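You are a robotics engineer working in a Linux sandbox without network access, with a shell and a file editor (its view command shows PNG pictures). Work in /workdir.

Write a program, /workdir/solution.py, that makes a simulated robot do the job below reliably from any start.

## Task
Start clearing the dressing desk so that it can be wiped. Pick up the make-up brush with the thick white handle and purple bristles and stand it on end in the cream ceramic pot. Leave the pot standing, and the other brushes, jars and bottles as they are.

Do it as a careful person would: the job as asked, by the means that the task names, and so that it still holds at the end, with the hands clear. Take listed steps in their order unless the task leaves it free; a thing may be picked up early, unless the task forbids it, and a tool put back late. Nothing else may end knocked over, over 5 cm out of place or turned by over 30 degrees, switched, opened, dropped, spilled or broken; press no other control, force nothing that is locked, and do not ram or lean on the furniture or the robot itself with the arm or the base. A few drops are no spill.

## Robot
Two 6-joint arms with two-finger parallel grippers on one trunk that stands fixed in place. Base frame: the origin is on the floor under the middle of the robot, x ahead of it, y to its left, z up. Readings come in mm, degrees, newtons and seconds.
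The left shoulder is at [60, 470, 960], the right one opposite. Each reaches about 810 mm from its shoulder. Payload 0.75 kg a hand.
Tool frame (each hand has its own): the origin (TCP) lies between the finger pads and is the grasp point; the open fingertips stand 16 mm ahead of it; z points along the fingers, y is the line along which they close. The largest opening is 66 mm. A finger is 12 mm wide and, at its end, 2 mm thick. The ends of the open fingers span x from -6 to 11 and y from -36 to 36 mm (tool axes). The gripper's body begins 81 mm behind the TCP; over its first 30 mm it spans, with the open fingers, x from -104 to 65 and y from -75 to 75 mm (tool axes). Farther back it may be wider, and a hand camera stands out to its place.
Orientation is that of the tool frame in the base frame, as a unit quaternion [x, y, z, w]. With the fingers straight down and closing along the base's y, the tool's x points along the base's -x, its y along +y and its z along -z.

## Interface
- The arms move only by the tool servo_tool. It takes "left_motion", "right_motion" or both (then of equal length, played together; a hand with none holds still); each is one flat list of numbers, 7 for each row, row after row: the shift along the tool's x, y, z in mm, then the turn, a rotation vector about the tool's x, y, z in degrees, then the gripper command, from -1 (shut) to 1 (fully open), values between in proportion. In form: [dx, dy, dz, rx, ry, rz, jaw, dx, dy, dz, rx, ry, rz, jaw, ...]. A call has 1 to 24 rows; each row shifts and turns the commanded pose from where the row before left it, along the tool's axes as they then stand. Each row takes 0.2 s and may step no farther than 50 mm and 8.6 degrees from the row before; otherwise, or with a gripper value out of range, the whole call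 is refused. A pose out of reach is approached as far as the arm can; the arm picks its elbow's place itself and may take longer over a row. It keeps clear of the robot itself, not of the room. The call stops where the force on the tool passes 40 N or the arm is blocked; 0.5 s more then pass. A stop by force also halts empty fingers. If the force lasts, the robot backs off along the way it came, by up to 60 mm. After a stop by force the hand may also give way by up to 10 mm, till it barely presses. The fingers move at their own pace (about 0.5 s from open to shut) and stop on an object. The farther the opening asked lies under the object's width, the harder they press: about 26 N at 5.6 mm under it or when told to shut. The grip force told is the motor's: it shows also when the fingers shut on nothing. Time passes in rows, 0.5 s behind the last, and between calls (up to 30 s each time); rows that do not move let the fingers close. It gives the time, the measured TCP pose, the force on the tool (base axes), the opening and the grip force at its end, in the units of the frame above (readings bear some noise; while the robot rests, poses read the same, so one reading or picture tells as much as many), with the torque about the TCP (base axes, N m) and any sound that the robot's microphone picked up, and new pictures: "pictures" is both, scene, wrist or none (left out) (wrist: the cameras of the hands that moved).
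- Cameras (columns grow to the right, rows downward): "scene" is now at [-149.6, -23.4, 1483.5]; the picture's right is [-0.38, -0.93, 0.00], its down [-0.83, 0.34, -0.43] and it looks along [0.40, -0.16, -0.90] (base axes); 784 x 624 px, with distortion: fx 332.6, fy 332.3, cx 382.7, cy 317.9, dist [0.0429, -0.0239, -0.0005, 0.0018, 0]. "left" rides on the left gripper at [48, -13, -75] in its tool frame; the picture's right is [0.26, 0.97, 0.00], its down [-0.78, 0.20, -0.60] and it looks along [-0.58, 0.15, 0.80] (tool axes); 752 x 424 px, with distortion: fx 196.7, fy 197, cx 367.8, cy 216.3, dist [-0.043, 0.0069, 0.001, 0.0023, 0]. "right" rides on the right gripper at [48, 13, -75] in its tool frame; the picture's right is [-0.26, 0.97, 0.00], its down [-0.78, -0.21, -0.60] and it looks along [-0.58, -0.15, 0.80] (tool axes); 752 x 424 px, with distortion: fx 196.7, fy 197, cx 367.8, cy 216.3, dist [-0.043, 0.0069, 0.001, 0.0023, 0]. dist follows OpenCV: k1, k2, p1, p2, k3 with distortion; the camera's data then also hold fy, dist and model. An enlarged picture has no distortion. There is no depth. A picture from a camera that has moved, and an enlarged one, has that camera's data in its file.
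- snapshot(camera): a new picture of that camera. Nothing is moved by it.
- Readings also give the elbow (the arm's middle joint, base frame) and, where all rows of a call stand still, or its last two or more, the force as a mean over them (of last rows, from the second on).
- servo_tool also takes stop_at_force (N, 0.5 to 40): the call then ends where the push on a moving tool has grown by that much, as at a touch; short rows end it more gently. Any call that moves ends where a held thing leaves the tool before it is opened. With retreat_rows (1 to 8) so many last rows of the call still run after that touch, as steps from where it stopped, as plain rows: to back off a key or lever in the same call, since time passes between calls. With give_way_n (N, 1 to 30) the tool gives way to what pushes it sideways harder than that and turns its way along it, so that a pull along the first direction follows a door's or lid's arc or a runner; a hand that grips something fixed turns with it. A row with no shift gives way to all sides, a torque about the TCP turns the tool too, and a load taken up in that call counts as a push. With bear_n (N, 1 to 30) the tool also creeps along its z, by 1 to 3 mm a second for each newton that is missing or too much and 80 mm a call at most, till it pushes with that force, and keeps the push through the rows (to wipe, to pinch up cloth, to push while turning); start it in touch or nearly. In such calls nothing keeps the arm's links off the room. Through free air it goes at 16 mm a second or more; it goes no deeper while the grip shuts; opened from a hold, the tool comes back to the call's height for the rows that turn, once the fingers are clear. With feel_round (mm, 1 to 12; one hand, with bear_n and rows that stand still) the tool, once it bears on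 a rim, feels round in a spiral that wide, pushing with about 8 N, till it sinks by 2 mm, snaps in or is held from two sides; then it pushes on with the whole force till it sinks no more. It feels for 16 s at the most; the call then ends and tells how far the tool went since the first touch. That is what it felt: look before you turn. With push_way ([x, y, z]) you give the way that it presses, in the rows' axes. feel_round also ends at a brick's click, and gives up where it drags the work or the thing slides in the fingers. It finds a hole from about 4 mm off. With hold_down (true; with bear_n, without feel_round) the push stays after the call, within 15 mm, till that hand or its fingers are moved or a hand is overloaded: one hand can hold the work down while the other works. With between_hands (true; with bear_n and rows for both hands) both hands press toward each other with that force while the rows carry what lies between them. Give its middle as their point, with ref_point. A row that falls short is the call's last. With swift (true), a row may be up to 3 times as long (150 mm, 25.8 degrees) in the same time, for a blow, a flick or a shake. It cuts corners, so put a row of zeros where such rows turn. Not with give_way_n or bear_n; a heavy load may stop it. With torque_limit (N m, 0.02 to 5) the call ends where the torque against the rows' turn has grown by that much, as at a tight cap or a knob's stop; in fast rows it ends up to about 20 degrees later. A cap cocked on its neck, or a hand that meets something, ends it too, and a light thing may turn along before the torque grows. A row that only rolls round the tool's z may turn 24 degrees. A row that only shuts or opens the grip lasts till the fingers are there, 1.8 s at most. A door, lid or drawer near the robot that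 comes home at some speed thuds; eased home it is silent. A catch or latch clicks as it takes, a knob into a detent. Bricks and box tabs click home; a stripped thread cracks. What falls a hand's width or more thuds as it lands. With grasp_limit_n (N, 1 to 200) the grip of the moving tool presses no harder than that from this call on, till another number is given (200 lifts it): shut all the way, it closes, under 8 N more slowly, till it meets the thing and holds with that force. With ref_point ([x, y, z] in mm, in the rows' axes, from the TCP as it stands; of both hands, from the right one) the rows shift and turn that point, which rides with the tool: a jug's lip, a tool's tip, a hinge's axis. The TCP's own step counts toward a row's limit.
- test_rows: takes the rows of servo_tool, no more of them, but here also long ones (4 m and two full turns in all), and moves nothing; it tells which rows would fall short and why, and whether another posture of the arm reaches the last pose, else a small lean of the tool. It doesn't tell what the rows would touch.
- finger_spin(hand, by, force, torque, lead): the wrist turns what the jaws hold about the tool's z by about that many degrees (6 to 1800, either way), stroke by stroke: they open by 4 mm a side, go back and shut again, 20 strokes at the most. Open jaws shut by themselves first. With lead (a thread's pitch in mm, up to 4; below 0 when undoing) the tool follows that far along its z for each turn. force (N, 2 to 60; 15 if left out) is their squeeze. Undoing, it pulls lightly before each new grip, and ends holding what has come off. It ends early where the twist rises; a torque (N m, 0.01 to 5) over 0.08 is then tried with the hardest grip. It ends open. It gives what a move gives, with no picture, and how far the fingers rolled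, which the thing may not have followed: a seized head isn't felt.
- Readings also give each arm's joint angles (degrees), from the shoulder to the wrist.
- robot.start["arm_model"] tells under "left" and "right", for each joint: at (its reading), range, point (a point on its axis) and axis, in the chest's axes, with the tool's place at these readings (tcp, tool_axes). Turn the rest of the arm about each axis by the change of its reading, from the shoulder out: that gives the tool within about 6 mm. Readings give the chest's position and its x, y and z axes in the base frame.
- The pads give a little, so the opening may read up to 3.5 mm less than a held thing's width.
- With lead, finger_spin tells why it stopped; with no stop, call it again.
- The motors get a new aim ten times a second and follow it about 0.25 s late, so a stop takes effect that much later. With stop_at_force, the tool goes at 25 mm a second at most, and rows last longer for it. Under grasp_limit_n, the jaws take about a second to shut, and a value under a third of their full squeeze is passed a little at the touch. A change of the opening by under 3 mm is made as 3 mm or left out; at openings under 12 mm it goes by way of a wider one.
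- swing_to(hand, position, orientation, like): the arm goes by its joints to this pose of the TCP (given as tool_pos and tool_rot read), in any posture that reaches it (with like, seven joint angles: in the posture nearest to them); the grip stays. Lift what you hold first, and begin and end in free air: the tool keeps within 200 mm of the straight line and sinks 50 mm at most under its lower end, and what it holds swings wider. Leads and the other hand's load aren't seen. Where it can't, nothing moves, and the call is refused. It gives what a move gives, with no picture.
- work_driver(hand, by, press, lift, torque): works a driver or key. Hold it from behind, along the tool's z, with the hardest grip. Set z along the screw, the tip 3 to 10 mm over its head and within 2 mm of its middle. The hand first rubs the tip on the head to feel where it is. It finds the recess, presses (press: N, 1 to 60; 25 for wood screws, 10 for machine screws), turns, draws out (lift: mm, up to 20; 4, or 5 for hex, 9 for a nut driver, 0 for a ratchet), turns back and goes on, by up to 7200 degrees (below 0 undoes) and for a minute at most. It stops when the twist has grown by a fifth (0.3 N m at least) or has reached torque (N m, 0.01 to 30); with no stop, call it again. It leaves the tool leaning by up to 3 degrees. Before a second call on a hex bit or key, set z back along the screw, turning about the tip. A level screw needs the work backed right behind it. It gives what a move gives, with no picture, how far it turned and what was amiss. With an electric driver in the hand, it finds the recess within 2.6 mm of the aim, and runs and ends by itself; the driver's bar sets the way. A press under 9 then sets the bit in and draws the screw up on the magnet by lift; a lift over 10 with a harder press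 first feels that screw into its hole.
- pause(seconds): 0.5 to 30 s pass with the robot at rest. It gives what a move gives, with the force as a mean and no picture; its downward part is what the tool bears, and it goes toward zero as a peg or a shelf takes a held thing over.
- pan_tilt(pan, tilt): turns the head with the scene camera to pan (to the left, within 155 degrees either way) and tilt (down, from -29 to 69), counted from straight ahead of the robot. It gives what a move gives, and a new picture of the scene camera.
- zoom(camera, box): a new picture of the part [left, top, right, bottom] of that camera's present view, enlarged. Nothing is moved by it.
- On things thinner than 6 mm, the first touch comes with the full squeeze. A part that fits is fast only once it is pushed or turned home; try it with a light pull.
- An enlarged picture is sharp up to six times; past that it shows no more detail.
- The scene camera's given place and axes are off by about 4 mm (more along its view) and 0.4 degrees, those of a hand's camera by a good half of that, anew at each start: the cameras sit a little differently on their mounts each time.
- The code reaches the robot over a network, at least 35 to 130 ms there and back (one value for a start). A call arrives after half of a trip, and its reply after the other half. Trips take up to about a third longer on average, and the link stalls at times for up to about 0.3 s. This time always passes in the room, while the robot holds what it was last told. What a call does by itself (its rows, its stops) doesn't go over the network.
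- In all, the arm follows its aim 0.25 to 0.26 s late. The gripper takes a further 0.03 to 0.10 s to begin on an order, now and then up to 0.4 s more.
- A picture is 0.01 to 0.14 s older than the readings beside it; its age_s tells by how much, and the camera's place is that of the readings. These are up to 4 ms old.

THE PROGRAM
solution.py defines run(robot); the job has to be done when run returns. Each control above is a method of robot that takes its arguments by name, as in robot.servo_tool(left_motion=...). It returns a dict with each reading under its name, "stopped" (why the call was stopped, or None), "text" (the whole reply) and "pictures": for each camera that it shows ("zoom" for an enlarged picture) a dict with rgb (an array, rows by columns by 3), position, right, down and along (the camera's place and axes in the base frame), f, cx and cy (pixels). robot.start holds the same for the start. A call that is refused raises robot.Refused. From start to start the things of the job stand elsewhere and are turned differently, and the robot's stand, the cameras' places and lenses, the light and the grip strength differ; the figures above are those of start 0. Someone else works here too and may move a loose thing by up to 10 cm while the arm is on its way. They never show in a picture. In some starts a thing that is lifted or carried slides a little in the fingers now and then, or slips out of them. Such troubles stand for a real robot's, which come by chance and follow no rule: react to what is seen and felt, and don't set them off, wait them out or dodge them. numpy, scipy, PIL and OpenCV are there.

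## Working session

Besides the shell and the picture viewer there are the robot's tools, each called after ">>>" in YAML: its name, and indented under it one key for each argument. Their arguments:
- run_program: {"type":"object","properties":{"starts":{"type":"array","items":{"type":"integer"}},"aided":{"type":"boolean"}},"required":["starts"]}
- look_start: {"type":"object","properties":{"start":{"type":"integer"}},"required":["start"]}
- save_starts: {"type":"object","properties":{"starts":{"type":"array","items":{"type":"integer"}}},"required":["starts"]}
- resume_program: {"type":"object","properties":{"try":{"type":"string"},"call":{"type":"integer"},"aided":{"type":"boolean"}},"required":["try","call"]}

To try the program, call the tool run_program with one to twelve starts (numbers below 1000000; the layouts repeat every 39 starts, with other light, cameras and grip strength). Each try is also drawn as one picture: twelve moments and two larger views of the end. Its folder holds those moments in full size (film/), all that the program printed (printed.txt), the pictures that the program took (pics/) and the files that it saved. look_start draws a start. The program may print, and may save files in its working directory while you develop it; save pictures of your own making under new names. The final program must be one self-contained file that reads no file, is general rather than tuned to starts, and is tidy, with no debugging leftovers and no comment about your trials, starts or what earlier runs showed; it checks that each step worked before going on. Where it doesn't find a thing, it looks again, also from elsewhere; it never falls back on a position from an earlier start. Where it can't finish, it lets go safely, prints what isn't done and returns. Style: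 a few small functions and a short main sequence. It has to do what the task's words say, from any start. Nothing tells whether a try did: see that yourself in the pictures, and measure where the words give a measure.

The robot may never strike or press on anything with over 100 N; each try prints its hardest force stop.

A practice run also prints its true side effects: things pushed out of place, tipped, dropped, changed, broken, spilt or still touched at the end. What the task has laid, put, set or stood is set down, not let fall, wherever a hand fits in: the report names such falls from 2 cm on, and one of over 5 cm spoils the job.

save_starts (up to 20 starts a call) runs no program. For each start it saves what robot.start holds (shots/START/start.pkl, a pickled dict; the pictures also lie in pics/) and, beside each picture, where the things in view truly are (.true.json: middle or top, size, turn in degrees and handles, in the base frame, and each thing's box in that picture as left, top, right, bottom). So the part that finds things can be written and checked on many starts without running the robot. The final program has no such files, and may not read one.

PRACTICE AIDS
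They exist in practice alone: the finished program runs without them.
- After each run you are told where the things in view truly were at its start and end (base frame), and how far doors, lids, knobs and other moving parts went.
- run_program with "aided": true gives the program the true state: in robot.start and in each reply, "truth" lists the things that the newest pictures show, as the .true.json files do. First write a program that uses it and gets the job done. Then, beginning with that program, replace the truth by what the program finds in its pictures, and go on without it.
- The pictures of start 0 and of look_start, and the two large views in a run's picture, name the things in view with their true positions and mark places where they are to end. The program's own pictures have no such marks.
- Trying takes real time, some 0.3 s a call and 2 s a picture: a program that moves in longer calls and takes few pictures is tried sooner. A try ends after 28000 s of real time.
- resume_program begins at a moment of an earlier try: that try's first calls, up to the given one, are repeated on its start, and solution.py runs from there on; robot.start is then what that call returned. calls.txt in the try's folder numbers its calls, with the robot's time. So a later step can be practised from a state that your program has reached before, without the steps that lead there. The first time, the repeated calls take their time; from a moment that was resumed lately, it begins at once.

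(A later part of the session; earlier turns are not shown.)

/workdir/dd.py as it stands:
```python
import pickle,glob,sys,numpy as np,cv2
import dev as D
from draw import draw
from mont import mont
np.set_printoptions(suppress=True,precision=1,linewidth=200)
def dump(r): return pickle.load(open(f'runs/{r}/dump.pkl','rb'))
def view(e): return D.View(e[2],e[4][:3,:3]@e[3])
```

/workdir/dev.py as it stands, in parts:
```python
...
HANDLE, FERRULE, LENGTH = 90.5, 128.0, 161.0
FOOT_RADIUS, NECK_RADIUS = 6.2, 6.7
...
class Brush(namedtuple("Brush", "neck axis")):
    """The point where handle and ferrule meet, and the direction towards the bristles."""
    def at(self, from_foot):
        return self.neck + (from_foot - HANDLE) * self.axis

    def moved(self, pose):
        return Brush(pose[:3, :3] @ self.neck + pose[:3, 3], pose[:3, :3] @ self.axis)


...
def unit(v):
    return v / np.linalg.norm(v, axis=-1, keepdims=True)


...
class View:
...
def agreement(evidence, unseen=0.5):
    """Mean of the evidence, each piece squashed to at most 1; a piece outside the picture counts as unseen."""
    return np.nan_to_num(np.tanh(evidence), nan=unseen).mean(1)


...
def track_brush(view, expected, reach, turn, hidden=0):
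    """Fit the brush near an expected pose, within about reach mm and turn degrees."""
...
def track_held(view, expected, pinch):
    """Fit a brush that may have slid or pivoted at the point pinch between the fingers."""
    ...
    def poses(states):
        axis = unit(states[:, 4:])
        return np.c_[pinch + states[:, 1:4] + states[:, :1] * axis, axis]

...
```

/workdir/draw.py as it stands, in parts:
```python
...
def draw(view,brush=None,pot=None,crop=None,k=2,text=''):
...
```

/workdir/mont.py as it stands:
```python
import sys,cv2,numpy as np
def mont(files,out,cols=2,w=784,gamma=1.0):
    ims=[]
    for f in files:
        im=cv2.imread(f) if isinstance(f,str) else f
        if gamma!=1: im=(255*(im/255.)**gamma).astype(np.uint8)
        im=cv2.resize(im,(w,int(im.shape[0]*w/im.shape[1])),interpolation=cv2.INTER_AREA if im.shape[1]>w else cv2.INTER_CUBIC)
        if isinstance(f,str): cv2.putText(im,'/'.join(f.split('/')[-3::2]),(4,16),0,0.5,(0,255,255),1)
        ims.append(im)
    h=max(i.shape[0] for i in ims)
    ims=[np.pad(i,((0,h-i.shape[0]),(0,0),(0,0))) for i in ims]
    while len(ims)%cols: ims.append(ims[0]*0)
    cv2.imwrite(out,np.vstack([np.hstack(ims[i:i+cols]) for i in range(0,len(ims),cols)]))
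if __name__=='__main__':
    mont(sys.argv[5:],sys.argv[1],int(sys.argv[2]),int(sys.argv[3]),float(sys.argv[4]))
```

View /workdir/pics/a.png

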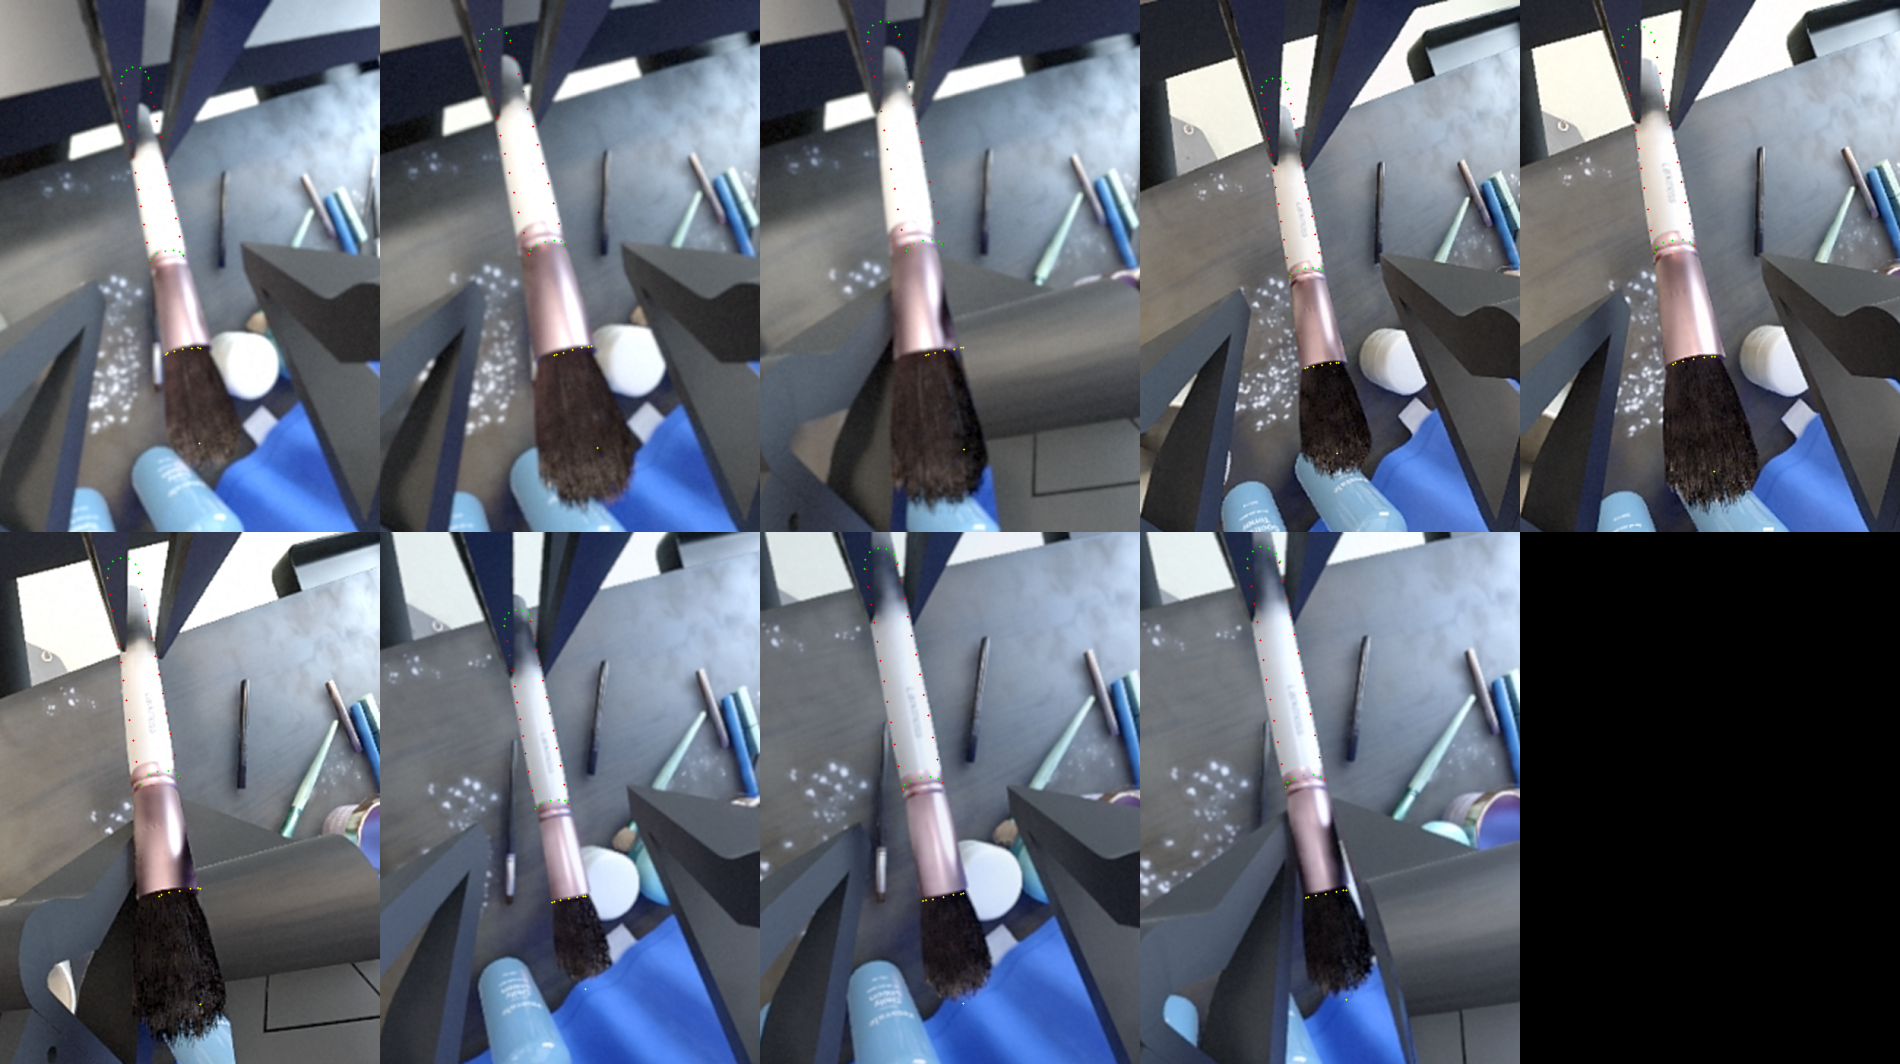

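```bash
cd /workdir && python3 - <<'E'
from dd import *
ims=[]
for r in ('012_start4242','012_start3117','012_start6480','012_start14159','012_start11972'):
    E=dump(r); e=[e for e in E if e[0]=='right' and e[9]][-1]
    ims.append(draw(view(e),D.Brush(*e[8]),text=f'{r} {e[1]}')[:700,500:1000])
for r in ('012_start4242','012_start3117','012_start6480','012_start14159','012_start11972'):
    E=dump(r); e=[e for e in E if e[0]=='left' and e[9]][-1]
    ims.append(draw(view(e),D.Brush(*e[8]),text=f'{r} {e[1]}')[:700,500:1000])
    print(r,[ (x[3].round(1),round(x[2]['f'])) for x in ([y for y in E if y[0]==s][0] for s in('left','right'))])
mont(ims,'pics/a.png',5,380)
E
```

```text
012_start4242 [(array([-3.4,  1.5,  1.1]), 197), (array([-0.8,  3. ,  0.7]), 197)]
012_start3117 [(array([-2.9,  0.9,  0.6]), 197), (array([ 3.6,  3.7, -0.6]), 197)]
012_start6480 [(array([ 4.4, -0.1, -0.9]), 197), (array([3.2, 1.7, 2.3]), 197)]
012_start14159 [(array([ 2.9, -2.5,  1.5]), 197), (array([0.2, 0.8, 1.6]), 197)]
012_start11972 [(array([ 2.5,  2.3, -0.8]), 197), (array([-1.6, -0.5,  3.4]), 197)]
```

View /workdir/pics/a.png

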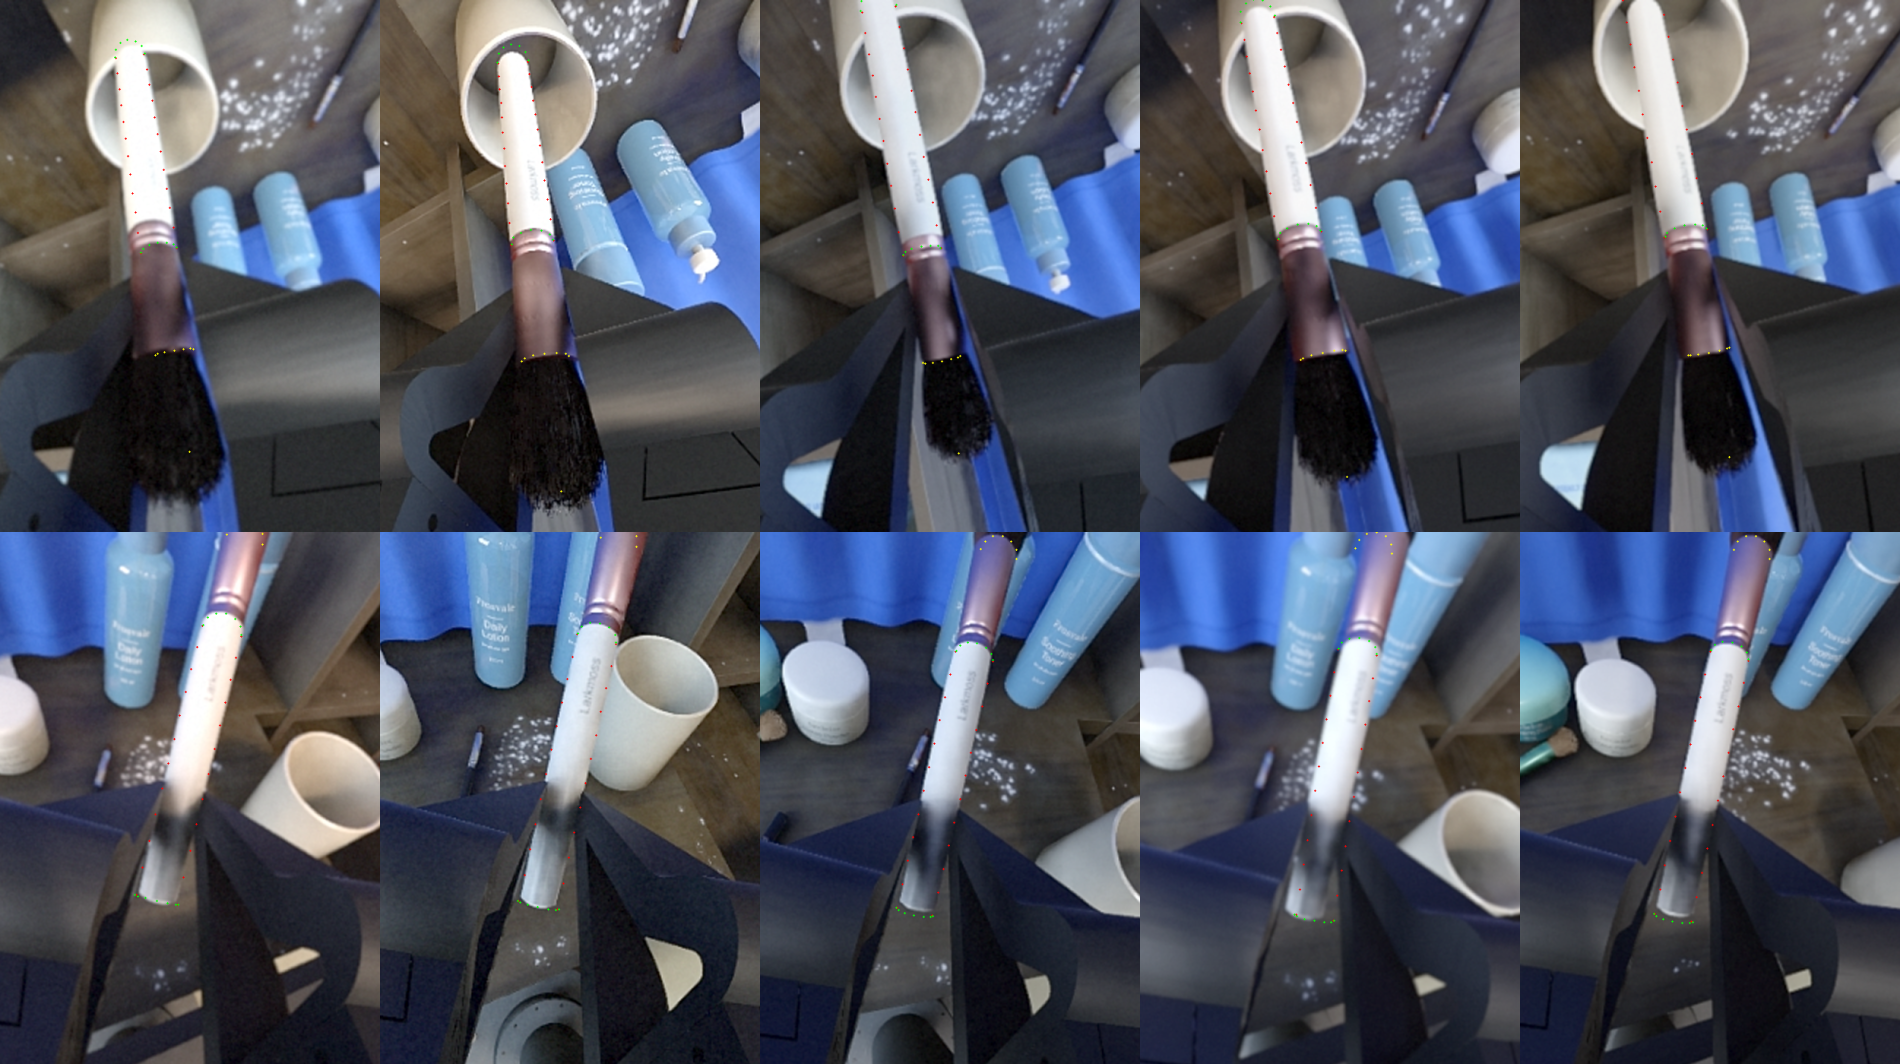

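```bash
cd /workdir && cat > t9.py <<'E'
from dd import *
import dev
from dev import *
D.log=lambda *a:None
def make(tipw=0.08,footw=0.08,neckw=0.1,absfoot=True):
  def brush_score(view, poses, slack, hidden=0):
    axis = unit(poses[:, None, 3:])
    foot = poses[:, None, :3] - HANDLE * axis
    side = unit(np.cross(axis, foot - view.eye))
    front = np.cross(axis, side)
    def read(feature, along, across=0.0, out=0.0):
        along, across, out = (np.asarray(a, float).reshape(-1, 1) for a in (along, across, out))
        return view.read(feature, foot + along * axis + across * side + out * front)
    def drop(feature, along, out, span=1):
        return read(feature, along - span*slack, [-3, 0, 3], out) - read(feature, along + span*slack, [-3, 0, 3], out)
    shaft = np.linspace(hidden + 5, FERRULE - 12, 14)
    radius = np.interp(shaft, [0, HANDLE], [FOOT_RADIUS, NECK_RADIUS])
    edges = np.concatenate([read(view.colour, shaft, sign * (radius - slack))
                            - read(view.colour, shaft, sign * (radius + slack)) for sign in (1, -1)], 1)
    handle = np.linspace(max(hidden, 20), HANDLE - 5, 6)
    ferrule = np.linspace(HANDLE + 4, FERRULE - 5, 6)
    head = np.linspace(FERRULE + 5, LENGTH - 10, 6)
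    tint = read(view.purple, handle, 0, 6)
    stain = np.nan_to_num(np.hypot(tint, 0.25 * read(view.warm, handle, 0, 6)))
    collar = np.nan_to_num(abs(read(view.purple, HANDLE - slack*np.array([1,1,2,2]), [-3,3,-3,3], 6) - tint[:, -2:-1]))
    facing = np.tanh(4 * (unit(view.eye - foot) * axis).sum(2, keepdims=True))
    end = foot + 0.7 * FOOT_RADIUS * facing * front + np.array([[-2], [0], [2]]) * side
    tip = view.read(view.light, end + 1.5 * slack * axis) - view.read(view.light, end - 1.5 * slack * axis)
    return (0.3 * agreement(2 * np.linalg.norm(edges, axis=2))
            + (footw * agreement(3 * tip) if (not hidden or absfoot) else footw*0.76)
            + tipw * (agreement(2 * abs(drop(view.light, LENGTH-1, 0, 2)))-0.5)
            + 0.07 * agreement(3 * drop(view.light, HANDLE, 6))
            + 0.07 * agreement(-10 * drop(view.purple, HANDLE, 6))
            - neckw * agreement(15 * collar)
            + 0.12 * agreement(2 * drop(view.light, FERRULE, 6))
            + 0.16 * agreement(8 * (read(view.purple, ferrule, 0, 6) - tint))
            + 0.2 * agreement(1.5 * (read(view.light, handle, 0, 6) - read(view.light, head, 0, 6)))
            - 0.4 * agreement(10 * np.maximum(stain - 0.08, 0)))
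  return brush_score
RUNS=[r[5:] for r in sorted(glob.glob('runs/009*')+glob.glob('runs/01[012]*'))]
DATA={}
for r in RUNS:
    E=dump(r); T=[e for e in E if e[0]=='right' and not e[9]][-4:]; H=[e for e in E if e[0]=='right' and e[9]]
    DATA[r]=([(e,view(e)) for e in T],[(e,view(e)) for e in H])
def tilt(b,e): return np.degrees(np.arcsin(abs(b.moved(np.linalg.inv(e[4])).axis[2])))
def evaluate(turn,verbose=False):
    dn=[];da=[];dh=[];vals=[]
    for r,(T,H) in DATA.items():
        first=D.Brush(*T[0][0][5]); b=first; F=[]
        for k,(e,v) in enumerate(T):
            b,val=D.track_brush(v,D.Brush(b.neck,first.axis),22 if k==0 else 7,turn,45); F.append(b); vals.append(val)
        n=np.array([f.at(108) for f in F]); el=np.degrees(np.arcsin([f.axis[2] for f in F]))
        e=T[-1][0]; l=b.moved(np.linalg.inv(e[4])); l=D.Brush(l.neck*[1,0,1],unit(l.axis*[1,0,1])); hs=[]
        for eh,v in H:
            ex=l.moved(eh[4]); pinch=ex.at(HANDLE+(eh[4][:3,3]+9*eh[4][:3,2]-ex.neck)@ex.axis); h,hv=D.track_held(v,ex,pinch); hs.append(tilt(h,eh))
        depth=(l.at(108)-[3,0,7])@[-0.707,0,0.707]
        dn.append(np.linalg.norm(n[1:]-n[1:].mean(0),axis=1).max()); da.append(el.std()); dh.append(tilt(b,e)-np.mean(hs))
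        if verbose: print(r[9:],'el',el.round(0),f'dn {dn[-1]:.1f} depth {depth:.1f} tilt {tilt(b,e):.0f} held',np.round(hs),f'{val:.2f} {hv:.2f}')
    print(f'turn {turn}: dn mean {np.mean(dn):.2f} max {np.max(dn):.1f}; el std {np.mean(da):.2f} max {np.max(da):.1f}; tilt-held rms {np.sqrt(np.mean(np.square(dh))):.1f} max {np.abs(dh).max():.1f}; val min {min(vals):.2f} mean {np.mean(vals):.2f}')
if __name__=='__main__':
    for name,kw in (('old',dict(tipw=0,neckw=0,absfoot=False)),('tip',dict(neckw=0,absfoot=False)),('foot',dict(tipw=0,neckw=0)),('neck',dict(tipw=0,absfoot=False)),('all',{})):
        dev.brush_score=make(**kw); print(name,end=' '); evaluate(12,name=='all')
E
python3 t9.py
```

```text
old turn 12: dn mean 2.50 max 5.7; el std 3.04 max 9.1; tilt-held rms 3.0 max 6.9; val min 0.74 mean 0.85
tip turn 12: dn mean 2.47 max 6.8; el std 2.72 max 7.0; tilt-held rms 2.5 max 5.7; val min 0.78 mean 0.88
foot turn 12: dn mean 3.88 max 10.1; el std 4.98 max 10.2; tilt-held rms 7.5 max 14.1; val min 0.78 mean 0.84
neck turn 12: dn mean 1.88 max 4.9; el std 1.91 max 5.2; tilt-held rms 2.3 max 4.9; val min 0.79 mean 0.84
all 100 el [23. 20. 21. 23.] dn 4.2 depth -8.8 tilt 50 held [50. 50.] 0.84 0.92
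101 el [33. 16. 32. 28.] dn 7.0 depth -6.6 tilt 54 held [38. 37.] 0.83 0.83
102 el [19. 15. 13. 14.] dn 0.8 depth 6.1 tilt 37 held [37. 39.] 0.88 0.83
103 el [19. 15. 18. 18.] dn 0.7 depth -1.7 tilt 46 held [43. 46.] 0.89 0.87
104 el [18. 24. 21. 18.] dn 2.6 depth -4.9 tilt 44 held [46. 47.] 0.76 0.89
105 el [19. 17. 12. 15.] dn 2.1 depth -1.6 tilt 42 held [41. 41.] 0.88 0.85
106 el [22. 23. 14. 16.] dn 2.3 depth 1.3 tilt 40 held [40. 39.] 0.86 0.82
107 el [21. 37. 18. 18.] dn 4.5 depth -1.4 tilt 44 held [42. 42.] 0.84 0.85
108 el [13. 22. 24. 24.] dn 3.1 depth -6.2 tilt 50 held [48. 48.] 0.89 0.91
109 el [20. 21. 21. 20.] dn 1.1 depth -8.7 tilt 50 held [50. 50.] 0.87 0.92
10831 el [15. 20. 16. 18.] dn 2.2 depth -4.4 tilt 43 held [43. 43.] 0.85 0.83
11972 el [23. 18. 18. 18.] dn 2.1 depth 0.1 tilt 45 held [42. 43.] 0.85 0.86
13004 el [28. 19. 22. 21.] dn 1.5 depth -7.9 tilt 45 held [47. 47.] 0.84 0.88
14159 el [25. 25. 21. 24.] dn 1.5 depth -4.5 tilt 47 held [47. 46.] 0.90 0.88
2001 el [21. 19. 19. 18.] dn 0.6 depth -2.7 tilt 45 held [46. 45.] 0.83 0.86
3117 el [23. 31. 26. 23.] dn 1.2 depth -13.0 tilt 50 held [52. 56.] 0.83 0.92
4242 el [25. 35. 31. 25.] dn 5.3 depth -13.1 tilt 52 held [57. 56.] 0.75 0.87
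5309 el [19. 24. 26. 23.] dn 3.9 depth -4.3 tilt 48 held [50. 50.] 0.84 0.86
6480 el [16. 17. 26. 14.] dn 1.4 depth 2.5 tilt 36 held [37. 38.] 0.86 0.83
7515 el [20. 16. 13. 16.] dn 2.2 depth -1.8 tilt 43 held [45. 44.] 0.87 0.88
8623 el [25. 24. 24. 19.] dn 1.8 depth -5.6 tilt 45 held [51. 51.] 0.80 0.89
9790 el [ 8. 16. 31. 18.] dn 3.9 depth -0.8 tilt 44 held [43. 44.] 0.84 0.86
turn 12: dn mean 2.55 max 7.0; el std 3.27 max 8.2; tilt-held rms 4.3 max 17.0; val min 0.75 mean 0.84
```

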